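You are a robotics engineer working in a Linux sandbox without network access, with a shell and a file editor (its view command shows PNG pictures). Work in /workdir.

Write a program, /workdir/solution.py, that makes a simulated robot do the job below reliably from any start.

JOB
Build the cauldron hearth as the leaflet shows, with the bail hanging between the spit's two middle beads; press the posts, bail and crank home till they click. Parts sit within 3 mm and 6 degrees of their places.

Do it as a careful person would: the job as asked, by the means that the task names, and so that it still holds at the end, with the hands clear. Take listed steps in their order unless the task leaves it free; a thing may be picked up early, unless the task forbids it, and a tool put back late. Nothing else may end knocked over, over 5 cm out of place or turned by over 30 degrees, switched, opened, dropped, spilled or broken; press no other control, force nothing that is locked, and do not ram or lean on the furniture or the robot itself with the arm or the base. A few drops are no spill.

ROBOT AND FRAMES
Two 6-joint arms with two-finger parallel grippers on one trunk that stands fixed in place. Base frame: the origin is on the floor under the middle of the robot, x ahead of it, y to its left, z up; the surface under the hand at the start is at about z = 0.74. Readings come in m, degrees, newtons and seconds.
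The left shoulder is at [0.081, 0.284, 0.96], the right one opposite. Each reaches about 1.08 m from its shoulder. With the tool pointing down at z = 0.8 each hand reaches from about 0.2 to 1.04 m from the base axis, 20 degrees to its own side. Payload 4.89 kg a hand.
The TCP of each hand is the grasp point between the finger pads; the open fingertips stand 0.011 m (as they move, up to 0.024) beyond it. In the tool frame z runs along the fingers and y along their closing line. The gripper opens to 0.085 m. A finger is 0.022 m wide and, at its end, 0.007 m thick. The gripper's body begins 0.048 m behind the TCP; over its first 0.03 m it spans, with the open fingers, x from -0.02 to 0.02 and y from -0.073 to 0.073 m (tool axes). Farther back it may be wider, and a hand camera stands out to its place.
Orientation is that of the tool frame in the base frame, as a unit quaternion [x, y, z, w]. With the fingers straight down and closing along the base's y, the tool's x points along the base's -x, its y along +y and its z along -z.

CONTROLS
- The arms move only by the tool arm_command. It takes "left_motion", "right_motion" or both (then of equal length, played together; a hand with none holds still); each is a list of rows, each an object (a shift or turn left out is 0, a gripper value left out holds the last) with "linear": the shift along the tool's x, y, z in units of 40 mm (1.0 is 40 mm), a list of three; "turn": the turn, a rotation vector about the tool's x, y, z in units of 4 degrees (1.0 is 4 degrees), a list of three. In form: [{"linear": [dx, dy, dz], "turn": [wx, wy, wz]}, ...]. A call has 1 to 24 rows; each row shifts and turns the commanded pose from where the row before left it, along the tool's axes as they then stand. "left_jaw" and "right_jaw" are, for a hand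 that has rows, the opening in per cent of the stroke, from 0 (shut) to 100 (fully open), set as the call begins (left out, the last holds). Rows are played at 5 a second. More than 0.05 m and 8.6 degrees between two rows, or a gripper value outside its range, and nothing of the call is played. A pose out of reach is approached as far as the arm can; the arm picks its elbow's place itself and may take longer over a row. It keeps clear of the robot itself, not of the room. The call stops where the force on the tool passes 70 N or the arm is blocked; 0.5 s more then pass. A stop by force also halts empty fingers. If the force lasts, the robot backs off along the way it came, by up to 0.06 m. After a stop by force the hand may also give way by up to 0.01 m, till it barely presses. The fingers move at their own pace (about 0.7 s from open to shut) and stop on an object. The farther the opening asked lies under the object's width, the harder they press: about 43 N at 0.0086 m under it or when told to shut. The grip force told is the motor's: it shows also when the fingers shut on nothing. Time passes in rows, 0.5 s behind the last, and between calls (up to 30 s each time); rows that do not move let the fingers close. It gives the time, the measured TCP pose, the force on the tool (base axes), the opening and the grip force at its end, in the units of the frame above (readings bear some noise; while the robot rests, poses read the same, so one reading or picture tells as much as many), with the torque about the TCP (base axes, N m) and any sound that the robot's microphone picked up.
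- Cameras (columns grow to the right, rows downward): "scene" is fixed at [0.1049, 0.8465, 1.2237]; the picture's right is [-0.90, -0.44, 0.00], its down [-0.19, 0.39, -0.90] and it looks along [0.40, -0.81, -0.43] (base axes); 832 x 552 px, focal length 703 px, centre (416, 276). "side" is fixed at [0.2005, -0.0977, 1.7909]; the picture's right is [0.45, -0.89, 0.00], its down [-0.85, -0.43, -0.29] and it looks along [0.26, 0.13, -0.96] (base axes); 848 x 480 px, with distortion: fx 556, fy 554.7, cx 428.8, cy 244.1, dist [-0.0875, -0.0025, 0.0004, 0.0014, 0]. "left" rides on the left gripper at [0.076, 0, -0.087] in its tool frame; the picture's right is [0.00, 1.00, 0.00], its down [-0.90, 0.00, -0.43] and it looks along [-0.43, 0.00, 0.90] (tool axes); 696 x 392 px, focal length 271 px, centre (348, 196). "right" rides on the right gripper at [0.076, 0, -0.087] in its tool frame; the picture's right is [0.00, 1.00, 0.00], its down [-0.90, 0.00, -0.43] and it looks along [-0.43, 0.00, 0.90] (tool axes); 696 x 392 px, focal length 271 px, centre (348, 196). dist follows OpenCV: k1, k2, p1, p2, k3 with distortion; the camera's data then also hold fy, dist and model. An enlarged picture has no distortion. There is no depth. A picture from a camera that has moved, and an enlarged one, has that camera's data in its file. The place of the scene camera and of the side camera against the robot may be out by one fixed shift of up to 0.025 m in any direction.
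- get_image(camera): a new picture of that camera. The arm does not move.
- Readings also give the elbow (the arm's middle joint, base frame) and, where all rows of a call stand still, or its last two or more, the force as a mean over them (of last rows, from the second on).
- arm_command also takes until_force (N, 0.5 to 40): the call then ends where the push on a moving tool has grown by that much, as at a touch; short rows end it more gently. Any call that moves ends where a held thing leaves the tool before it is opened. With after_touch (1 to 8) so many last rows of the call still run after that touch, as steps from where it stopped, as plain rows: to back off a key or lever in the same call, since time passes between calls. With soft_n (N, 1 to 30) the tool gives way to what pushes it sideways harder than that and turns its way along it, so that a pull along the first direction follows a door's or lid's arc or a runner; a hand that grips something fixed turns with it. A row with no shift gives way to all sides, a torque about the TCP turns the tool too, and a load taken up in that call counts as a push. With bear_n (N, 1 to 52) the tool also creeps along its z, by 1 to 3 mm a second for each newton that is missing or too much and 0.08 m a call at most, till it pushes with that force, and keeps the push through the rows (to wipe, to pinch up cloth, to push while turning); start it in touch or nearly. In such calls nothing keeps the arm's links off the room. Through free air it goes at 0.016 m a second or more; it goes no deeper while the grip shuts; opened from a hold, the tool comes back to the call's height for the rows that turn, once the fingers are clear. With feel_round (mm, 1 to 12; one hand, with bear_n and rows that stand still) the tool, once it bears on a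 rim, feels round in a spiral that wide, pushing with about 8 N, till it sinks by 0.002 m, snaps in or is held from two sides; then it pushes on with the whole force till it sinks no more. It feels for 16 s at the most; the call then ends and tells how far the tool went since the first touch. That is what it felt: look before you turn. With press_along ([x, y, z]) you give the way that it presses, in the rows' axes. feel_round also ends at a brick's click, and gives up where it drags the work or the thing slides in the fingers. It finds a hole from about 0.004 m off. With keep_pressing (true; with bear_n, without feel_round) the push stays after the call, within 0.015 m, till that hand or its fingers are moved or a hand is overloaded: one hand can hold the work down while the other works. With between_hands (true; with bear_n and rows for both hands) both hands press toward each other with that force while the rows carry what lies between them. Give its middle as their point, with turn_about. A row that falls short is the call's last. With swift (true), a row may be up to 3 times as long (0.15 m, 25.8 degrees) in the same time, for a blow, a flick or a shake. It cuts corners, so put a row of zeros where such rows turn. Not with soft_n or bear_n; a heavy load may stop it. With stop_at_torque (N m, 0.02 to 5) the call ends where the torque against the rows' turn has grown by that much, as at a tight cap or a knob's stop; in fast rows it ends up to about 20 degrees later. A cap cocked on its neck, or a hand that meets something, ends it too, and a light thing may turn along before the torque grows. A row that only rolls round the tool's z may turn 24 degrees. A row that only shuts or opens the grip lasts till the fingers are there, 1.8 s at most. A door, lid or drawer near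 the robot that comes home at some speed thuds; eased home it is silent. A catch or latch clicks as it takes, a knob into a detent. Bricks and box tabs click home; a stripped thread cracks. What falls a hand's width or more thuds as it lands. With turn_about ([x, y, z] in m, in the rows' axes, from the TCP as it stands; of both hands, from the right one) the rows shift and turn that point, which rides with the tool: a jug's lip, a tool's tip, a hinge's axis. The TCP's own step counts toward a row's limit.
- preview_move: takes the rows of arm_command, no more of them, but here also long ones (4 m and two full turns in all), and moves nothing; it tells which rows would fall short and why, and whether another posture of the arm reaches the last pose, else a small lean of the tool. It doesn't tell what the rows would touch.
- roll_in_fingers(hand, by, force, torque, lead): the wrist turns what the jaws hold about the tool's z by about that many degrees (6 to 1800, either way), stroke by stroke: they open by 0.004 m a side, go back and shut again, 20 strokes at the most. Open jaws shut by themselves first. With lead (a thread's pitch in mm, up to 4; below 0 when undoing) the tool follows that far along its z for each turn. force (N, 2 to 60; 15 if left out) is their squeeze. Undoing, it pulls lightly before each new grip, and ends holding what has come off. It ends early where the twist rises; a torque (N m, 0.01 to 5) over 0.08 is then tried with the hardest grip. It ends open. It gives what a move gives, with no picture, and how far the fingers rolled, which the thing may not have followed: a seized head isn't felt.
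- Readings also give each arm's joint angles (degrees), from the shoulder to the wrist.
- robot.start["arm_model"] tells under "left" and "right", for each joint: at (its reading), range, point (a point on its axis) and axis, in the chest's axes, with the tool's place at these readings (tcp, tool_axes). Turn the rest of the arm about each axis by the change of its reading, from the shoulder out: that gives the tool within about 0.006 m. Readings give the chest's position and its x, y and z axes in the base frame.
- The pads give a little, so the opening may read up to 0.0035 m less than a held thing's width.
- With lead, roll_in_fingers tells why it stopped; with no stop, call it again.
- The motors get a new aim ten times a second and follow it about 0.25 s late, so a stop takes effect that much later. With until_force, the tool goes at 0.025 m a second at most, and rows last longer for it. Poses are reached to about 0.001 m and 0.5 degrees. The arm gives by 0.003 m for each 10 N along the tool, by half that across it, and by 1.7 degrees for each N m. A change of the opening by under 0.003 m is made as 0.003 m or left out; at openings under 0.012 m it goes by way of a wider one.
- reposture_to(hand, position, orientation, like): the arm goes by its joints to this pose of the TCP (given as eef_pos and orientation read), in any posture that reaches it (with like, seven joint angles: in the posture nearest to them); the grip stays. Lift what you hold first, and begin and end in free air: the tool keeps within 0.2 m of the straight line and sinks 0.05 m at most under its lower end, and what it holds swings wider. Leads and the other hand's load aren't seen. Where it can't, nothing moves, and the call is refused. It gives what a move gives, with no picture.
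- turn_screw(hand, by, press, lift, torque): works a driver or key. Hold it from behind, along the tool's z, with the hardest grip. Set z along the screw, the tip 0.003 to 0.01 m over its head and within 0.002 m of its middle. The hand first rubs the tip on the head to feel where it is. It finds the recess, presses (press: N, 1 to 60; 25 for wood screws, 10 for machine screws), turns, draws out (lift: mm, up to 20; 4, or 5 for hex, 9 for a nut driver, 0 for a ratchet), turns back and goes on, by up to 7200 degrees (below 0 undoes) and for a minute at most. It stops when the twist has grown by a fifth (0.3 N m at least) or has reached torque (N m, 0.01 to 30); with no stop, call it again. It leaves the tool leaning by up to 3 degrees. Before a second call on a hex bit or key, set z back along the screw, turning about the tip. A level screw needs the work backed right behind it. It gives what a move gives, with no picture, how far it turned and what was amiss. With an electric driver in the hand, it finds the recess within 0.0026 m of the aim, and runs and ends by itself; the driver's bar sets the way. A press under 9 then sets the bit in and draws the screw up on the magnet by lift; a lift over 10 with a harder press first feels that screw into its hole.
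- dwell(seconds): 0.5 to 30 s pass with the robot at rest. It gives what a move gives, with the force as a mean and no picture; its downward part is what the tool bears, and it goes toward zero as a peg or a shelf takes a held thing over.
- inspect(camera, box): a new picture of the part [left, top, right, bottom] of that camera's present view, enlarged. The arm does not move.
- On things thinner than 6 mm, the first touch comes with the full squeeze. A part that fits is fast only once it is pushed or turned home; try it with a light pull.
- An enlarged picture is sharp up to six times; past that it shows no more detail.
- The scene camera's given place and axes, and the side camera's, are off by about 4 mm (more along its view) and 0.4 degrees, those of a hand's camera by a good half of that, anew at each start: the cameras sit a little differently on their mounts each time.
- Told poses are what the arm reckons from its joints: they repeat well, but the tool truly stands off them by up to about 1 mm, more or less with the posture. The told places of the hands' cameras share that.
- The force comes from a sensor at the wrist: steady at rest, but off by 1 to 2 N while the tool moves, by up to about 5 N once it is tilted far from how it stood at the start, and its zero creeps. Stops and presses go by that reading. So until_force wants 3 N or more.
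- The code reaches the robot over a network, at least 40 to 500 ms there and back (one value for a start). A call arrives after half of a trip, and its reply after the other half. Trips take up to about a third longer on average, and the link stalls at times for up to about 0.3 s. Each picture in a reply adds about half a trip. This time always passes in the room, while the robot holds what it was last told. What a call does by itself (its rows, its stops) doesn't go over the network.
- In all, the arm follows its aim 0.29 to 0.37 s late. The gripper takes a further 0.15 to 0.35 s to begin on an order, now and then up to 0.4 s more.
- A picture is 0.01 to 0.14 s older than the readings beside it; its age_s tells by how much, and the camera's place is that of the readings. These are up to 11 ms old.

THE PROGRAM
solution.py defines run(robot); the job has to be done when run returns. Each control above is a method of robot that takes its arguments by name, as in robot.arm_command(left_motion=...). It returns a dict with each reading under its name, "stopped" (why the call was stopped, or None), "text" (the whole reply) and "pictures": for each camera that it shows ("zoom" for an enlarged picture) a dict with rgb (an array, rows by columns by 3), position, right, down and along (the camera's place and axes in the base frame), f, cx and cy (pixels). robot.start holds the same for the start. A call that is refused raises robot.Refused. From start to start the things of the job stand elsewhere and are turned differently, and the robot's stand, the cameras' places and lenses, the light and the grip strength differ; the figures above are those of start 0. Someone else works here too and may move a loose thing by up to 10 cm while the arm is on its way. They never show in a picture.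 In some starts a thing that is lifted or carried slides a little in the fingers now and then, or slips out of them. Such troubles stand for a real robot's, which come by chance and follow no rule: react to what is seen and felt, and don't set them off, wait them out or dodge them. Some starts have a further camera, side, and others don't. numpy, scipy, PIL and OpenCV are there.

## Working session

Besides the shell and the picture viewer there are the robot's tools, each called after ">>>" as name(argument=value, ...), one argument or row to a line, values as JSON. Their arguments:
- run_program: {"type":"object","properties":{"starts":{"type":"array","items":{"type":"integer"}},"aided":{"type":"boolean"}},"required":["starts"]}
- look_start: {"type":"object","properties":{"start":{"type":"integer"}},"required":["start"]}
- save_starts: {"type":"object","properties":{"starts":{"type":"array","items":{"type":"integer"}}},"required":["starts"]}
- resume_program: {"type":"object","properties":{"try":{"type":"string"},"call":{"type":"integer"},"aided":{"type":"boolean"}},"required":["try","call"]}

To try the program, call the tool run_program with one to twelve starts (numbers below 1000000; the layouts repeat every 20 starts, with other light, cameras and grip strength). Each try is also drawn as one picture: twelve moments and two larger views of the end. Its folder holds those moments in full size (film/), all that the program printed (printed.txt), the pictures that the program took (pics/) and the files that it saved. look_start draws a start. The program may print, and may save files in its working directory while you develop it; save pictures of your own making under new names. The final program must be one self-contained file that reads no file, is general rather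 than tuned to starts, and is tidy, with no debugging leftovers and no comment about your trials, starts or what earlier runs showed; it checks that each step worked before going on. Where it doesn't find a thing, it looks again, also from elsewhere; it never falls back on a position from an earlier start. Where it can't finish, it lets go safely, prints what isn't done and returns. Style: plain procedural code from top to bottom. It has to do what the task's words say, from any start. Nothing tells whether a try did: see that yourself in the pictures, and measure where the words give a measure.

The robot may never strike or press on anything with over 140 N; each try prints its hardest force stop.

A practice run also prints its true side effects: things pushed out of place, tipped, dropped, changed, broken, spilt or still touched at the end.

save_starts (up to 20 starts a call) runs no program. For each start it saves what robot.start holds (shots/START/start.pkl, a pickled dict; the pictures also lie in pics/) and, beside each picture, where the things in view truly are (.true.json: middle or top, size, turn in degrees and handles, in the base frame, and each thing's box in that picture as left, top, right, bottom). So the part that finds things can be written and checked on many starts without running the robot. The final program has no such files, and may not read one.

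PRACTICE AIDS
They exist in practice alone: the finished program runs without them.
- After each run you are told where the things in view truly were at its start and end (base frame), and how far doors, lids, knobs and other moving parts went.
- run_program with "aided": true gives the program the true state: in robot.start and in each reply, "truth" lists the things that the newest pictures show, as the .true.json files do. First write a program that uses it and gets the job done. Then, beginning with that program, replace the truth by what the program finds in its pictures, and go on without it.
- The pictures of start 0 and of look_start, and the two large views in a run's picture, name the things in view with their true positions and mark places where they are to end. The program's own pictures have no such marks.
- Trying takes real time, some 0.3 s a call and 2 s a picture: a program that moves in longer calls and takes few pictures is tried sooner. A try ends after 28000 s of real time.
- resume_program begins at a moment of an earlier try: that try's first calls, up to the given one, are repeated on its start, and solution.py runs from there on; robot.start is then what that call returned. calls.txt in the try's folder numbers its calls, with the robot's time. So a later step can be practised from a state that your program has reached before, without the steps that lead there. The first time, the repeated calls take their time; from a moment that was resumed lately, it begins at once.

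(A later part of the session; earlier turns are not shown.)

```bash
cd /workdir/dev; cat src/40_fit.py src/45_find.py
```

```text
# ---------------------------------------------------------------- fitting shapes to pictures

def as_view(picture, camera):
    told = shift(picture['position'])
    axes = np.column_stack([picture['right'], picture['down'], picture['along']])
    told[:3, :3] = Rotation.from_matrix(axes).as_matrix()
    lab = cv2.cvtColor(picture['rgb'].astype(np.float32) / 255, cv2.COLOR_RGB2Lab)
    return dict(pose=told @ camera['correction'], told=told, camera=camera, f=picture['f'], rgb=picture['rgb'],
                centre=np.array([picture['cx'], picture['cy']]) - 0.5,
                lab=cv2.GaussianBlur(lab, (0, 0), 0.8) * np.float32([1, 1.5, 1.5]), screens=[])


def project(view, points):
    """Pixels and depths of points of the base frame."""
    c = apply(inv(view['pose']), points)
    return c[..., :2] / np.maximum(c[..., 2:], 1e-3) * view['f'] + view['centre'], c[..., 2]


def rays(view, pixels):
    flat = (np.asarray(pixels, float) - view['centre']) / view['f']
    return np.concatenate([flat, np.ones_like(flat[..., :1])], -1) @ view['pose'][:3, :3].T


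def on_level(view, pixels, z):
    d, eye = rays(view, pixels), view['pose'][:3, 3]
    return eye + d * (z - eye[2]) / d[..., 2:]


def in_picture(view, pixels, margin=3):
    size = np.array(view['rgb'].shape[1::-1])
    return ((pixels > margin) & (pixels < size - 1 - margin)).all(-1)


def sample(image, pixels):
    pixels = pixels.astype(np.float32)
    return cv2.remap(image, pixels[..., 0], pixels[..., 1], cv2.INTER_LINEAR, borderMode=cv2.BORDER_REPLICATE)


def facing(form, T, view):
    eye = apply(inv(T), view['pose'][:3, 3])
    return ((eye - form['points'][form['faces'][:, 0]]) * form['normals']).sum(1) > 0


def hidden(view, points, solids):
    """Which points lie behind one of the solids, given as (shape, pose)."""
    pixels, depth = project(view, points)
    out = np.zeros(len(points), bool)
    for form, T in solids:
        uv, z = project(view, apply(T, form['points']))
        faces = form['faces'][facing(form, T, view) & (z[form['faces']] > 0.01).all(1)]
        corners = uv[faces]
        low, high = corners.min(1), corners.max(1)
        i, j = np.nonzero((pixels[:, :1] >= low[:, 0]) & (pixels[:, :1] <= high[:, 0])
                          & (pixels[:, 1:] >= low[:, 1]) & (pixels[:, 1:] <= high[:, 1]))
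        a, b, c = corners[j].transpose(1, 0, 2)
        shares = np.c_[side_of(b, c, pixels[i]), side_of(c, a, pixels[i]), side_of(a, b, pixels[i])]
        shares /= np.minimum(shares.sum(1, keepdims=True), -1e-12)
        nearness = (shares / z[faces[j]]).sum(1)
        out[i[(shares > 0).all(1) & (nearness * (depth[i] - 0.4 * MM) > 1)]] = True
    return out


def outline(view, form, T, others=(), count=260):
    """Points on the visible edges of a shape: its frame's coordinates and each edge's normal in the picture."""
    front = facing(form, T, view)[form['beside']]
    shown = (front[:, 0] != front[:, 1]) | (form['sharp'] & front.any(1))
    edges = np.r_[form['edges'][shown], form['lines']]
    ends, depth = project(view, apply(T, edges))
    step = ends[:, 1] - ends[:, 0]
    span = np.linalg.norm(step, axis=1) * (depth > 0.02).all(1)
    total = np.cumsum(span)
    marks = np.arange(0.5, min(total[-1] / 2.5, 20 * count)) * max(2.5, total[-1] / (20 * count))
    k = np.minimum(np.searchsorted(total, marks), len(span) - 1)
    points = edges[k, 1] + (edges[k, 0] - edges[k, 1]) * ((total[k] - marks) / np.maximum(span[k], 1e-9))[:, None]
    keep = np.flatnonzero(in_picture(view, project(view, apply(T, points))[0]))
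    keep = keep[::len(keep) // (2 * count) + 1]
    keep = keep[~hidden(view, apply(T, points[keep]), [(form, T)] + list(others) + view['screens'])]
    return points[keep], unit(step[k[keep]] @ [[0, 1], [-1, 0]])


def edge_strength(view, pixels, normals, reach):
    """How sharply the colour changes along each normal, out to reach pixels on both sides."""
    gap = max(0.7, reach / 30)
    offsets = np.arange(-np.ceil(reach / gap) - 2, np.ceil(reach / gap) + 3) * gap
    lines = pixels[:, None] + normals[:, None] * offsets[:, None]
    along = (normals @ [[0, 1], [-1, 0]])[:, None]
    colour = sum(sample(view['lab'], lines + along * s) for s in (-3, -1.5, 0, 1.5, 3)) / 5
    sideways = (sample(view['lab'], lines + along * 1.5) - sample(view['lab'], lines - along * 1.5)) / 3
    across = np.linalg.norm(colour[:, 2:] - colour[:, :-2], axis=2) / (2 * gap)
    strength = across - 0.5 * np.linalg.norm(sideways[:, 1:-1], axis=2)
    return offsets[1:-1], np.maximum(strength, 0) * in_picture(view, lines[:, 1:-1], 1), across


def edges_near(view, pixels, normals, reach):
    """The four clearest edges along each normal: their offsets in pixels and their clearness from 0 to 1."""
    offsets, strength, across = edge_strength(view, pixels, normals, reach)
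    before, here, after = across[:, :-2], across[:, 1:-1], across[:, 2:]
    peaks = np.where((here > before) & (here >= after), strength[:, 1:-1], 0)
    exact = offsets[1:-1] + (offsets[1] - offsets[0]) * (after - before) / np.maximum(
        2 * (2 * here - before - after), 1e-6)
    best = np.argsort(-peaks, axis=1)[:, :4]
    peaks = np.take_along_axis(peaks, best, 1)
    return np.take_along_axis(exact, best, 1) * (peaks > 0), peaks ** 2 / (peaks ** 2 + 1.2 ** 2)


def body(form, T, slack_mm, slack_degrees, axes=None, only_in=None):
    """A shape to be fitted, with how far it may be off along and about the axes of a pose, or else the base frame's."""
    axes = shift(T[:3, 3]) if axes is None else axes
    slack = np.r_[np.ones(3) * slack_mm * MM, np.radians(np.ones(3) * slack_degrees)]
    carry = np.eye(6)
    carry[:3, 3:] = np.cross(np.eye(3), axes[:3, 3] - T[:3, 3]).T
    carry = np.kron(np.eye(2), axes[:3, :3].T) @ carry / slack[:, None]
    return dict(form=form, pose=T, guess=T, trust=carry.T @ carry, only_in=only_in)


def matches(view, item, others, reach):
    """Edges near a body's outline (offsets in m), and how a shift or turn of the body changes the offsets."""
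    local, normals = outline(view, item['form'], item['pose'], others)
    if len(local) < 8:
        return None
    points = apply(item['pose'], local)
    pixels, depth = project(view, points)
    pixel, (rough, beyond) = np.median(depth) / view['f'], item['form']['rough']
    offsets, clearness = edges_near(view, pixels, normals, max(3.0, reach / pixel, 2.5 * rough / pixel))
    push = np.c_[normals, -(normals * (pixels - view['centre'])).sum(1) / view['f']] @ view['pose'][:3, :3].T
    return dict(points=points, push=push, offsets=offsets * (depth / view['f'])[:, None], clearness=clearness,
                blur=np.maximum(pixel, rough * (np.hypot(local[:, :1], local[:, 1:2]) > beyond)))


def lever(match, origin):
    return np.c_[match['push'], np.cross(match['points'] - origin, match['push'])]


def fit(views, bodies, reach=3 * MM, cameras=()):
    """Moves the bodies till their outlines lie on the pictures' edges, and scores each by the share that does.

    cameras: (views, slack in mm, slack in degrees) for views whose common camera may be off too.
    """
    cameras = [(group, body(None, np.eye(4), mm, degrees)) for group, mm, degrees in cameras]
    unknowns = list(bodies) + [error for _, error in cameras]
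    size = 6 * len(unknowns)
    reaches = [reach * 0.6 ** k for k in range(12) if reach * 0.6 ** k > 0.5 * MM] + [0.5 * MM, 0.4 * MM]
    for reach in reaches:
        found = []
        for view in views:
            present = [b for b in bodies if b['only_in'] is None or b['only_in'] is view]
            for item in present:
                n = [b is item for b in bodies].index(True)
                match = matches(view, item, [(b['form'], b['pose']) for b in present if b is not item], reach)
                if match is None:
                    continue
                J = np.zeros((len(match['points']), size))
                J[:, 6 * n:6 * n + 6] = lever(match, item['pose'][:3, 3])
                for k, (group, _) in enumerate(cameras, len(bodies)):
                    if any(view is member for member in group):
                        J[:, 6 * k:6 * k + 6] = -lever(match, view['pose'][:3, 3]) @ np.kron(
                            np.eye(2), view['pose'][:3, :3])
                found.append((item, match, J))
        step = np.zeros(size)
        for width in reach * np.array([0.6, 0.5, 0.4, 0.35]):
            H, g = np.zeros((size, size)), np.zeros(size)
            for n, item in enumerate(unknowns):
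                H[6 * n:6 * n + 6, 6 * n:6 * n + 6] = item['trust']
                g[6 * n:6 * n + 6] = item['trust'] @ twist_between(item['pose'], item['guess'])
            for _, match, J in found:
                spread = np.maximum(width, 0.7 * match['blur'])
                odds = match['clearness'] * np.exp(-0.5 * ((match['offsets'] - (J @ step)[:, None]) / spread) ** 2)
                odds *= min(1.0, 60 / len(J)) / (odds.sum(1, keepdims=True) + 0.15) / spread ** 2
                H += J.T @ (J * odds.sum(1)[:, None])
                g += J.T @ (odds * match['offsets']).sum(1)
            step = np.linalg.solve(H, g)
        for n, item in enumerate(unknowns):
            item['pose'] = nudged(item['pose'], step[6 * n:6 * n + 6])
            item['doubt'] = np.sqrt(np.diag(np.linalg.inv(H))[6 * n:6 * n + 6])
        for k, (group, _) in enumerate(cameras, len(bodies)):
            for view in group:
                view['pose'] = view['pose'] @ nudged(np.eye(4), step[6 * k:6 * k + 6])
    for item in bodies:
        hits = [(m['clearness'] * (abs(m['offsets'] - (J @ step)[:, None]) < np.maximum(0.3 * MM, m['blur']))).max(1)
                for owner, m, J in found if owner is item]
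        item['scores'] = [float(h.mean()) for h in hits]
        item['score'] = float(np.concatenate(hits).mean()) if hits else 0.0



# ---------------------------------------------------------------- finding things

# Against the mat: log(red / green), log(blue / green) and log(brightness), as (middle, spread).
COLOURS = dict(mat=((0, 0, -0.1), (0.025, 0.025, 0.4)), table=((0.23, -0.23, 0), (0.04, 0.05, 0.4)),
               white=((0.07, -0.02, 0.1), (0.025, 0.06, 0.6)), grey=((0.062, 0.015, 0), (0.025, 0.03, 0.45)),
               slate=((0.035, 0.04, -0.5), (0.03, 0.03, 0.3)), black=((0.06, 0.05, -1.5), (0.06, 0.06, 0.6)),
               ember=((0.8, -0.36, -0.4), (0.12, 0.2, 0.5)), orange=((0.66, -0.8, -0.35), (0.09, 0.18, 0.5)),
               straw=((0.24, -0.63, -0.45), (0.08, 0.16, 0.4)), brown=((0.3, -0.22, -1.1), (0.09, 0.1, 0.35)),
               green=((-0.49, -0.9, 0), (0.15, 0.35, 0.5)), red=((0.9, -0.06, -0.8), (0.25, 0.12, 0.45)),
               brass=((0.19, -0.44, -0.3), (0.07, 0.11, 0.6)), wire=((0.04, -0.03, -0.6), (0.15, 0.15, 0.25)),
               steel=((0.07, 0.01, 0.1), (0.032, 0.045, 1.0)))
WORKSPACE = np.array([[0.15, -0.65], [1.05, 0.65]])
ROOM = {}
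THINGS = []


def tint(view):
    level = np.log(cv2.GaussianBlur(view['rgb'].astype(np.float32), (0, 0), 1.0) + 4)
    return np.dstack([level[..., 0] - level[..., 1], level[..., 2] - level[..., 1], level[..., 1]])


def colour_cast(views):
    """The mat's hue as a camera shows it: the one that is common together with the table's."""
    hues = np.concatenate([tint(view)[::4, ::4, :2].reshape(-1, 2) for view in views])
    counts = cv2.GaussianBlur(np.histogram2d(*hues.T, bins=200, range=[(-1, 1)] * 2)[0], (0, 0), 1.5)
    both = counts * np.roll(counts, np.round(np.multiply(COLOURS['table'][0][:2], -100)).astype(int), (0, 1))
    return (np.array(np.unravel_index(both.argmax(), both.shape)) - 99.5) / 100


def likeness(view, colour):
    """How much each pixel has this colour, from 0 to 1, and whether nothing is in front of it."""
    values = tint(view) - np.float32([*view['camera']['cast'], 0])
    values[view['rgb'].min(2) > 235, :2] = COLOURS['steel'][0][:2]
    plain = np.minimum(*[np.linalg.norm(values[..., :2] - COLOURS[c][0][:2], axis=2) for c in ('mat', 'table')]) < 0.04
    if colour == 'wire':
        values[..., 2] -= cv2.morphologyEx(values[..., 2], cv2.MORPH_CLOSE, np.ones((int(view['f'] / 40),) * 2))
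    else:
        values[..., 2] -= np.median(values[..., 2][plain] if plain.any() else values[..., 2])
    middle, spread = np.float32(COLOURS[colour])
    clear = np.pad(np.ones(np.subtract(plain.shape, 2), np.float32), 1)
    for form, T in view['screens']:
        pixels, depth = project(view, apply(T, form['points']))
        for face in form['faces'][(depth[form['faces']] > 0.01).all(1)]:
            cv2.fillConvexPoly(clear, np.round(pixels[face]).astype(np.int32), 0)
    return np.dstack([np.exp(-0.5 * (((values - middle) / spread) ** 2).sum(2)) * clear, clear])


def ground(points):
    """The height of the table, the mat or the base under each point."""
    height = np.full(np.shape(points)[:-1], ROOM['table'])
    for name in ('mat', 'base'):
        if name in ROOM:
            local, half = apply(inv(ROOM[name]['pose']), points), KINDS[name]['form']['points'].max(0)
            height[(abs(local[..., :2]) < half[:2]).all(-1)] = ROOM[name]['pose'][2, 3]
    return height


def resting(entry, up, lift):
    """The pose of a kind that lies with this direction up, over the origin of a floor."""
    T = inv(frame([0, 0, 0], up, X if abs(unit(up)[0]) < 0.9 else Z))
    return shift(*-apply(T, entry['centre'])[:2], lift * MM - apply(T, entry['cloud'])[:, 2].min()) @ T


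def housed(entry, T):
    """Whether a thing that rests at T stands in its holder."""
    return bool(entry['holder']) and angle(entry['rests'][0][0], T[2, :3]) < 25


def laid(entry, T):
    """T as a thing would lie there: on its nearest side, and tipped if it reaches over an edge."""
    ups = [(unit(up), lift) for up, lift in entry['rests']]
    if entry['symmetry'] == 0:
        ups = [(turn(Z, heading(T[2, :3]))[:3, :3] @ up, lift) for up, lift in ups]
    elif entry['symmetry'] == 2:
        ups += [(up * [-1, -1, 1], lift) for up, lift in ups]
    up, lift = min(ups, key=lambda rest: angle(rest[0], T[2, :3]))
    centre = apply(T, entry['centre'])

    def set_down(pose, tip):
        pose = shift(centre) @ tip @ shift(-apply(pose, entry['centre'])) @ pose
        points = apply(pose, entry['cloud'])
        return shift(0, 0, lift * MM + (ground(points) - points[:, 2]).max()) @ pose

    def height(pose):
        return apply(pose, entry['centre'])[2]

    now = T[:3, :3] @ up
    T = set_down(T, turn(np.cross(now, Z), angle(now, Z)))
    tips = [turn(bearing(heading(ROOM['mat']['pose'][:3, 0]) + a), 3) for a in range(0, 360, 45)]
    for _ in range(0 if housed(entry, T) else 13):
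        tipped = min((set_down(T, tip) for tip in tips), key=height)
        if height(tipped) > height(T) - 0.03 * MM:
            break
        T = tipped
    return T


def plan_grid(low, high, cell):
    return np.stack(np.meshgrid(*[np.arange(a, b, cell) for a, b in zip(low, high)], [0.0], indexing='ij'), -1)[:, :, 0]


def agreement(views, images, points):
    """From 0 to 1, how well all the views that see each point show the images' colour there."""
    seen = np.array([sample(image, project(view, points)[0]) for view, image in zip(views, images)])
    logs = np.log(seen[..., 0] + 0.1) * seen[..., 1]
    return np.exp((logs.sum(0) + 0.1 * np.log(0.1)) / (seen[..., 1].sum(0) + 0.1)) - 0.1


def patch(views, colour, z):
    """The points of the largest patch of this colour at this height."""
    grid = plan_grid(*WORKSPACE, 3 * MM) + z * Z
    lit = (agreement(views, [likeness(view, colour) for view in views], grid) > 0.3).astype(np.uint8)
    lit = cv2.morphologyEx(cv2.morphologyEx(lit, cv2.MORPH_CLOSE, np.ones((3, 3))), cv2.MORPH_OPEN, np.ones((5, 5)))
    labels = cv2.connectedComponents(lit)[1]
    return grid[labels == np.bincount(labels[labels > 0], minlength=1).argmax()]


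def squared_up(points):
    """The pose in the middle of the tightest rectangle round level points, its x axis away from the robot."""
    middle, _, degrees = cv2.minAreaRect(np.float32(points[:, :2]))
    return shift(*middle, points[0, 2]) @ turn(Z, (degrees + 45) % 90 - 45)


def colour_peaks(name, views, low, high, count):
    """The likeliest poses of this kind between two corners, by where its colour shows in the pictures."""
    entry, cell = KINDS[name], 2.5 * MM
    grid = plan_grid(np.subtract(low, entry['radius']), np.add(high, entry['radius']), cell)
    grid[..., 2] = ground(grid)
    images = [likeness(view, entry['colour']) for view in views]
    layers = {}

    def values(points, cells):
        steps = np.round(points / [cell, cell, 2 * cell]).astype(int)
        for k in set(steps[:, 2]) - set(layers):
            layers[k] = np.pad(agreement(views, images, grid + 2 * cell * k * Z), 60)
        return np.array([layers[k][cells[0] + i + 60, cells[1] + j + 60] for i, j, k in steps])

    support = sum(agreement(views, [likeness(view, colour) for view in views], grid) for colour in ('mat', 'table', 'slate'))
    support = cv2.morphologyEx(np.uint8(support > 0.3), cv2.MORPH_CLOSE, np.ones((29, 29)))
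    peaks = []
    for up, lift in entry['rests']:
        rest = resting(entry, up, lift)
        core, points = apply(rest, entry['core']), apply(rest, entry['cloud'])
        span = np.linalg.norm(points[:, :2], axis=1).max()
        ways = np.array([bearing(a) for a in range(0, 360, 15)])
        halo = points[(points @ ways.T).argmax(0)] + 3 * cell * ways
        halo[:, 2] = np.median(core[:, 2])
        lit = values(core[::6] * Z, np.indices(support.shape)).max(0) > 0.15
        cells = np.nonzero(cv2.dilate(np.uint8(lit), np.ones((int(min(span, 0.02) * 2 / cell) | 1,) * 2)) & support)
        full = 360 if angle(up, Z) % 180 > 1 else 360 / entry['symmetry'] if entry['symmetry'] else 1
        turns = [turn(Z, a) for a in np.arange(0, full, min(20, np.degrees(1.5 * cell / span)))]
        scores = np.array([values(apply(T, core), cells).mean(0) - np.sort(values(apply(T, halo), cells), 0)[-4:].mean(0)
                           for T in turns])
        best, places = scores.max(0), grid[cells]
        for _ in range(count if len(best) else 0):
            k = best.argmax()
            if best[k] > 0.11:
                peaks.append((best[k], shift(places[k]) @ turns[scores[:, k].argmax()] @ rest))
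            best[np.linalg.norm(places - places[k], axis=1) < 0.02] = 0
    return sorted(peaks, key=lambda peak: -peak[0])


def middle_of(thing):
    return apply(thing['pose'], KINDS[thing['name']]['middle'])


def cloud_of(thing):
    return apply(thing['pose'], KINDS[thing['name']]['cloud'])


def form_of(thing):
    """A thing's shape, with its holder if it stands in one."""
    entry = KINDS[thing['name']]
    return entry['holder']['whole'] if not thing.get('on') and housed(entry, thing['pose']) else entry['form']


def solids_of(things):
    return [(form_of(thing), thing['pose']) for thing in things]


def examine(name, T, views, reach=4 * MM):
    """Fits a thing that rests near T to the pictures that show it best, and gives its score and its pose."""
    entry = KINDS[name]
    middle = apply(T, entry['middle'])
    views = [view for view in views if in_picture(view, project(view, middle)[0], 10)]
    views = sorted(views, key=lambda view: project(view, middle)[1] / view['f'])[:4]
    for reach, tilt in ((reach, 4), (1.5 * MM, 1)):
        item = body(form_of(dict(name=name, pose=T)), laid(entry, T), [4, 4, 1], [tilt, tilt, 20], shift(middle))
        fit(views, [item], reach)
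        T = item['pose']
    return item['score'] - (0 if angle(entry['rests'][0][0], T[2, :3]) < 40 or entry['symmetry'] == 1 else 0.12), T


def find(name, count, views, low, high, known):
    """The poses of up to count things of this kind between two corners, other than the known things."""
    entry = KINDS[name]
    taken = cKDTree(np.concatenate([cloud_of(thing) for thing in known if thing['name'] != 'base'] + [[-Z]]))

    def vacant(T):
        return np.median(taken.query(apply(T, entry['core']))[0]) > 4 * MM

    peaks = [(score, T) for score, T in colour_peaks(name, views, low, high, 9) if vacant(T)]
    trials = [(min(1, score / 0.2),) + examine(name, T, views) for score, T in peaks]
    poses = []
    for colour, edges, T in sorted(trials, key=lambda trial: -trial[0] * trial[1]):
        apart = all(length(apply(T, entry['centre']) - apply(U, entry['centre'])) > 0.018 for U in poses)
        if colour * edges > 0.4 and apart and vacant(T) and len(poses) < count:
            poses.append(T)
    return poses


def other_ways(entry, T):
    """Poses in which a thing at the place of T might be lying."""
    for up, lift in entry['rests']:
        full = 360 if angle(up, Z) % 180 > 1 else 360 / entry['symmetry'] if entry['symmetry'] else 1
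        for degrees in np.arange(0, full, 30):
            yield shift(apply(T, entry['centre'])) @ turn(Z, degrees) @ resting(entry, up, lift)
```

```bash
cd /workdir/dev; cat src/50_arm.py src/60_plan.py
```

```text
# ---------------------------------------------------------------- the arms and the cameras

DOWN = frame([0, 0, 0], -Z, -X)
MOUNT = frame([0.0758, 0, -0.0874], [-0.43, 0, 0.9028], Y)
STROKE = 0.085
JOINTS = [0, 1, 3, 4, 5, 6]
STATE = {}
HANDS = {}
CAMERAS = {}


class Trouble(Exception):
    """A step went wrong; the text says how."""


def connect(robot):
    STATE['robot'] = robot
    chest = np.array(robot.start['chest position'])
    for name, side in (('left', 1), ('right', -1)):
        model = robot.start['arm_model'][name]
        axes = np.array(model['tool_axes'])
        HANDS[name] = dict(name=name, side=side, zero=np.array(model['at'])[JOINTS], load=None,
                           limits=np.array(model['range'])[JOINTS], pivots=np.array(model['point'])[JOINTS] + chest,
                           axes=unit(np.array(model['axis'])[JOINTS]),
                           zero_pose=frame(model['tcp'] + chest, axes[2], axes[0]))
    for name in ('left', 'right', 'scene'):
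        CAMERAS[name] = dict(correction=np.eye(4))
        CAMERAS[name]['first'] = as_view(robot.start['pictures'][name], CAMERAS[name])
    take_readings(robot.start)


def other(hand):
    return HANDS['left' if hand['name'] == 'right' else 'right']


def take_readings(reply):
    for name, hand in HANDS.items():
        hand['pose'] = shift(reply[name + '_eef_pos'])
        hand['pose'][:3, :3] = Rotation.from_quat(reply[name + '_orientation']).as_matrix()
        hand['joints'] = np.array(reply[name + '_joint angles'])[JOINTS]
        hand['force'] = np.array(reply.get(name + '_mean force') or reply[name + '_wrist_force'])
        hand['width'] = reply[name + '_gripper_width']
    return reply


def forward(hand, joints):
    """The tool's pose at these joint angles, with a point on each joint's axis and those axes."""
    T, pivots, axes = np.eye(4), [], []
    turns = Rotation.from_rotvec(hand['axes'] * np.radians(joints - hand['zero'])[:, None]).as_matrix()
    for R, pivot, axis in zip(turns, hand['pivots'], hand['axes']):
        pivots.append(apply(T, pivot))
        axes.append(T[:3, :3] @ axis)
        link = shift(pivot - R @ pivot)
        link[:3, :3] = R
        T = T @ link
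    return T @ hand['zero_pose'], np.array(pivots), np.array(axes)


def joints_for(hand, T, near=(0, 15, 110, 125, 90, 0), spare=6):
    """The joint angles that reach T with the elbow up, or None unless they have so many degrees to spare."""
    joints = np.array(near, float)
    weights = np.array([1, 1, 1, 0.25, 0.25, 0.25])
    for _ in range(30):
        now, pivots, axes = forward(hand, joints)
        error = twist_between(now, T)
        if length(error * weights) < 0.5 * MM:
            break
        spin = axes[5] @ error[3:]
        if abs(spin) > 0.3:
            joints[5] += np.degrees(spin)
            continue
        J = (np.c_[np.cross(axes, now[:3, 3] - pivots), axes] * weights).T
        step = np.degrees(np.linalg.solve(J.T @ J + 1e-5 * np.eye(6), J.T @ (error * weights)))
        joints += step * min(1, 20 / abs(step).max())
    else:
        return None
    joints[5] = (joints[5] + 180) % 360 - 180
    low = np.maximum(hand['limits'][:, 0], [-125, -65, 14, -66, 12, -180]) + spare
    high = np.minimum(hand['limits'][:, 1], [125, 95, 159, 265, 168, 180]) - spare
    return joints if (joints > low).all() and (joints < high).all() else None


def between(A, B, step=0.04, degrees=8.0):
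    """Evenly spaced poses from A (left out) to B."""
    twist = twist_between(A, B)
    count = int(np.ceil(max(length(twist[:3]) / step, np.degrees(length(twist[3:])) / degrees, 0.5)))
    return [nudged(A, twist * (k + 1) / count) for k in range(count)]


def rows_for(hand, poses):
    steps = [twist_between(np.eye(4), inv(A) @ B) for A, B in zip([hand['pose']] + poses, poses)]
    return [dict(linear=(s[:3] / 0.04).tolist(), turn=(np.degrees(s[3:]) / 4).tolist()) for s in steps]


def command(**arguments):
    return take_readings(STATE['robot'].arm_command(**arguments))


def play(hand, poses, opening=None, **options):
    """Sends the tool through the poses, till a call is stopped."""
    if opening is not None:
        options[hand['name'] + '_jaw'] = float(np.clip(100 * opening / STROKE, 0, 100))
    rows = rows_for(hand, poses)
    for k in range(0, len(rows), 24):
        reply = command(**{hand['name'] + '_motion': rows[k:k + 24]}, **options)
        if reply['stopped']:
            break
    return reply


def set_jaw(hand, opening):
    return play(hand, [hand['pose']], opening)


def sweep(hand, poses, opening=None):
    """A move through free air."""
    reply = play(hand, poses + poses[-1:], opening)
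    if reply['stopped']:
        raise Trouble(f'the {hand["name"]} hand was stopped: {reply["stopped"]}')


def settle(hand, T, within=0.2 * MM):
    """Brings the tool to T, which is near, and corrects what the arm falls short by."""
    for _ in range(4):
        error = twist_between(hand['pose'], T)
        if length(error[:3]) < within and length(error[3:]) * 0.08 < within:
            return
        sweep(hand, between(hand['pose'], T, 0.015, 4))
    if length(twist_between(hand['pose'], T)[:3]) > 3 * MM:
        raise Trouble(f'the {hand["name"]} hand does not get to its place')


def fingertip(width):
    """How far the fingertips stand beyond the TCP at this opening."""
    return np.sqrt(0.0571 ** 2 - (width / 2 - 0.0055) ** 2) - 0.0326


def fingers(width):
    """The shape of the two fingers in the tool's frame."""
    tip, inner = fingertip(width) / MM, width / 2 / MM
    corner = [(6.5 + 4.5 * np.cos(a), tip - 4.5 + 4.5 * np.sin(a)) for a in np.radians(np.arange(0, 91, 22.5))]
    pad = plate(mirrored([(11, tip - 37.2)] + corner), inner, inner + 6.6)
    back = block((-9.3, 9.3), (tip - 46, tip - 6.7), (inner + 6.6, inner + 13))
    return shape([placed(piece, turn(Z, a) @ ON_EDGE) for piece in (pad, back) for a in (0, 180)])


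def lens(name):
    """What a camera takes in as it stands now, without taking a picture."""
    camera = CAMERAS[name]
    told = HANDS[name]['pose'] @ MOUNT if name in HANDS else camera['first']['told']
    return dict(camera['first'], pose=told @ camera['correction'])


def enlarged(name, box):
    view = as_view(STATE['robot'].inspect(camera=name, box=[int(round(v)) for v in box])['pictures']['zoom'], CAMERAS[name])
    view['screens'] = [(fingers(hand['width']), hand['pose']) for hand in HANDS.values()]
    return view


def look(name, points, margin=8 * MM):
    """A picture from this camera, enlarged round the points."""
    camera = lens(name)
    size = np.array(camera['rgb'].shape[1::-1])
    pixels, depth = project(camera, np.reshape(points, (-1, 3)))
    low, high = np.clip(pixels.min(0), 0, size), np.clip(pixels.max(0), 0, size)
    half = size * np.clip(((high - low) / 2 + margin * camera['f'] / depth.mean()) / size, 1 / 12, 0.5).max()
    middle = np.clip((low + high) / 2, half, size - half)
    return enlarged(name, [*(middle - half), *(middle + half)])


# ---------------------------------------------------------------- planning moves and grips

HIGH = 1.12


def hand_boxes(width, spread):
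    """Boxes (low and high corner, tool frame) round the half of the hand at y > 0, as it opens from width by spread."""
    tip, inner, outer = fingertip(width) / MM, width / 2 / MM, (width + spread) / 2 / MM
    return MM * np.array([[(-11, inner, tip - 38), (11, outer + 6.6, tip)],
                          [(-9.3, inner, tip - 46), (9.3, outer + 13.5, tip - 6.7)],
                          [(-20, inner, tip - 62), (20, outer + 36, tip - 33)],
                          [(-25, inner, -92), (25, 80, tip - 47)],
                          [(-25, 0, -100), (25, 50, -48)],
                          [(-46, 0, -200), (46, 46, -76)],
                          [(-62, 0, -130), (108, 24, -75)],
                          [(-70, 0, -310), (70, 70, -175)]])


def obstacles(without=()):
    """Points on all that stands above the ground, apart from these things."""
    things = [thing for thing in THINGS + [ROOM['leaflet'], ROOM['base']] if not any(thing is t for t in without)]
    points = np.concatenate([cloud_of(thing) for thing in things] + ROOM['holders'])
    return cKDTree(points[points[:, 2] > ground(points) + 1.5 * MM])


def clearance(T, boxes, around, load=None):
    """How far the hand at T, with its load (points in the tool's frame), is from the obstacles and from the ground."""
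    local = apply(inv(T), around.data)
    local[:, 1] = abs(local[:, 1])
    local = local[((local > boxes.min((0, 1)) - 0.03) & (local < boxes.max((0, 1)) + 0.03)).all(1)][:, None]
    gap = np.linalg.norm(np.maximum(np.maximum(boxes[:, 0] - local, local - boxes[:, 1]), 0), axis=2).min(initial=0.03)
    shares = np.indices((3, 3, 2)).reshape(3, -1).T[:, None] / [2, 2, 1]
    points = (boxes[:, 0] + shares * (boxes[:, 1] - boxes[:, 0])).reshape(-1, 3)
    points = apply(T, np.r_[points, points * [1, -1, 1]])
    if load is not None:
        gap = min(gap, around.query(apply(T, load), distance_upper_bound=0.03)[0].min())
        points = np.r_[points, apply(T, load)]
    return gap, (points[:, 2] - ground(points)).min()


def carried(hand):
    """What the hand holds, with all that hangs on it."""
    return family(hand['load']) if hand['load'] else []


def family(thing):
    return [thing] + [t for part in THINGS if part['on'] is thing for t in family(part)]


def move_thing(thing, T):
    change = T @ inv(thing['pose'])
    for member in family(thing):
        member['pose'] = change @ member['pose']


def raised(T, z):
    return shift(0, 0, z - T[2, 3]) @ T


def route(hand, T, opening):
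    """Poses from where the tool is to T, by the lowest way that is free. None if there is none."""
    start, end, here = hand['joints'], joints_for(hand, T, spare=2), hand['pose']
    if end is None:
        return None
    misfit = twist_between(forward(hand, start)[0], here)
    shares = np.linspace(0, 1, int(max(abs(end - start).max() / 6, length((T - here)[:3, 3]) / 0.025)) + 2)
    arc = [nudged(forward(hand, start + (end - start) * s)[0], misfit * (1 - s)) for s in shares[:-1]] + [T]
    aside = unit(np.cross((T - here)[:3, 3], Z))
    boxes = hand_boxes(min(hand['width'], opening), abs(hand['width'] - opening))
    around, load = obstacles(carried(hand)), None
    if hand['load']:
        move_thing(hand['load'], here @ hand['grip'])
        load = apply(inv(here), np.concatenate([cloud_of(thing)[::3] for thing in carried(hand)]))
    ends = [(P[:3, 3], min(clearance(P, boxes, around, load))) for P in (here, T)]

    def free(P):
        need = min([0.015] + [gap + 0.2 * length(P[:3, 3] - at_end) for at_end, gap in ends]) - 1.5 * MM
        return min(clearance(P, boxes, around, load)) > need

    for level in np.arange(min(here[2, 3], T[2, 3]), HIGH + 0.08, 0.02):
        for bulge in (0, 0.06, -0.06, 0.12, -0.12) if hand['load'] and length((T - here)[:2, 3]) > 0.05 else (0,):
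            corners = [shift(aside * bulge * np.sin(np.pi * s)) @ raised(P, max(P[2, 3], level)) for s, P in zip(shares, arc)]
            legs = [(A, B) for A, B in zip([here] + corners, corners + [T]) if length(twist_between(A, B)) > 1e-5]
            if all(free(P) for A, B in legs[::-1] for P in between(A, B, 0.015)) and reachable(hand, corners):
                return [P for A, B in legs for P in between(A, B, 0.03 if hand['load'] else 0.045)] or [T]
    return None


def reachable(hand, poses):
    joints = hand['joints']
    for T in poses:
        joints = joints_for(hand, T, joints, 0)
        if joints is None:
            return False
    return True


def travel(hand, T, opening=None, within=2 * MM):
    poses = route(hand, T, hand['width'] if opening is None else opening)
    if poses is None:
        raise Trouble(f'the {hand["name"]} hand has no free way')
    sweep(hand, poses, opening)
    settle(hand, T, within)


def parking(hand):
    return shift(0.62, 0.56 * hand['side'], HIGH) @ DOWN


def park(hand):
    if length(twist_between(hand['pose'], parking(hand))) > 0.02:
        travel(hand, parking(hand))


def hold(point, width, depth, spins=(0,), lean=0, ways=None, cost=0.0):
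    """Grips round a point (mm) of a part: the fingers close along its y turned by a spin, and reach depth beyond it.

    ways: (lean about the closing line, depth, the pads' offset sideways, cost) for each grip.
    """
    ways = ways or [(lean + a, depth * share, offset, (a / 40) ** 2 + 1.5 * (1 - share) + abs(offset) / 12)
                    for a in range(-48, 49, 12) for share in (1, 0.5) for offset in (0, 6, -6)]
    return [dict(tool=at(*point) @ turn(Z, spin) @ turn(Y, a) @ DOWN @ at(offset, 0, deep - fingertip(width * MM) / MM),
                 width=width * MM, cost=cost + extra) for spin in spins for a, deep, offset, extra in ways]


def across_crank(side, skew):
    """Grips on the hub and the handle of a crank that lies on this side, its arm sloping down by skew degrees."""
    point = np.array([20.8, 0, 12]) - 12.1 * bearing(side * skew)
    return sum((hold(point, 30.6, 2.2, (side * (90 + skew) + spin,), lean, cost=abs(skew - 10) / 12)
                for spin, lean in ((0, 90), (180, -90))), [])


GRIPS = {
    'light': hold((0, 0, 10), 35.6, 4),
    'stone': hold((0, 0, 7.5), 21.6, 5),
    'pumpkin': hold((0, 0, 9.5), 27.2, 5.5),
    'broom': hold((0, 0, 62), 4.8, 12) + hold((0, 0, 62), 4.8, 3, cost=1),
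    'headstone': hold((0, 0, 26), 6, 12) + hold((0, 0, 22), 28, 3, (90,), cost=2),
    'post': hold((0, 0, 124), 6, 12) + hold((0, 0, 100), 14.5, 3, (90,), cost=2),
    'cauldron': hold((0, 0, 26), 57.9, 7),
    'plug': hold((0, 0, 40.5), 14, 3.5),
    'bail': hold((0, 0, 56), 2.8, 10),
    'spit': hold((0, 0, 93), 3.3, 7, lean=-90),
    'big gear': hold((0, 0, 3), 10.8, 0, ways=[(34, 0, 11, 0)]),
    'little gear': hold((0, 0, 3), 10.4, 0, ways=[(34, 0, 11, 0)]),
    'crank': [grip for side in (1, -1) for skew in (10, 22, -2) for grip in across_crank(side, skew)],
}


def alike(name, step=15):
    """The turns about its z that leave a thing as it was."""
    symmetry = KINDS[name]['symmetry']
    return [turn(Z, a) for a in np.arange(0, 360, 360 / symmetry if symmetry else step)]


def way_out(T):
    """The direction nearest to up in which the open fingers slide off what they held."""
    return unit(Z - T[2, 1] * T[:3, 1])


def tilt_cost(T):
    tilt = angle(T[:3, 2], -Z)
    return (tilt / 35) ** 2 if tilt < 62 else np.inf


def best_of(hand, options, boxes, around):
    """The cost and the number of the best of these options, each a pose of the tool and the way to get clear of it."""
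    best = (np.inf, None)
    for k, (T, away) in enumerate(options):
        if tilt_cost(T) >= best[0]:
            continue
        gap, height = clearance(T, boxes, around)
        cost = tilt_cost(T) + 2 * max(0, 1 - gap / 0.008)
        joints = joints_for(hand, T) if min(gap, height) > 0.6 * MM and cost < best[0] else None
        if joints is not None:
            cost += 0.3 * (joints[5] / 120) ** 2 + abs(joints[5] - hand['joints'][5]) / 400
            if cost < best[0] and joints_for(hand, shift(away) @ T, joints) is not None and all(
                    min(clearance(shift(away * share) @ T, boxes, around)) > 0.6 * MM for share in (0.25, 0.5, 1)):
                best = (cost, k)
    return best


def loosened(width):
    return max(width + 6 * MM, 14 * MM)


def best_goal(hand, goals, grip, width, around):
    """The cost and the number of the goal at which a thing with this pose in the tool is best let go."""
    options = [(T @ inv(grip), 0.03 * T[:3, 2]) for T in goals]
    return best_of(hand, options, hand_boxes(width, loosened(width) - width), around)


def plan_grip(thing, goals, hands):
    """The best hand and grip to take a thing and put it at one of the goals, or None."""
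    around, best, plans = obstacles(family(thing)), dict(cost=np.inf), []
    for grip in GRIPS[thing['name']]:
        poses = [thing['pose'] @ spin @ grip['tool'] for spin in alike(thing['name'])]
        for hand in hands:
            cost = grip['cost'] + max(0, -8 * hand['side'] * (middle_of(thing) - middle_of(ROOM['base']))[1])
            least = cost + min(map(tilt_cost, poses)) + min(tilt_cost(T @ grip['tool']) for T in goals)
            plans.append(dict(grip, cost=cost, least=least, hand=hand, poses=poses))
    for plan in sorted(plans, key=lambda plan: plan['least']):
        if plan['least'] + 1.2 >= best['cost']:
            break
        hand, width = plan['hand'], plan['width']
        options = [(T, 0.045 * way_out(T)) for T in plan['poses']]
        cost, k = best_of(hand, options, hand_boxes(width, loosened(width + 4 * MM) - width), around)
        cost += plan['cost']
        if cost < best['cost']:
            cost += best_goal(hand, goals, inv(plan['tool']), width, around)[0]
        if cost < best['cost']:
            best = dict(plan, cost=cost, pose=plan['poses'][k])
    return best if 'hand' in best else None
```

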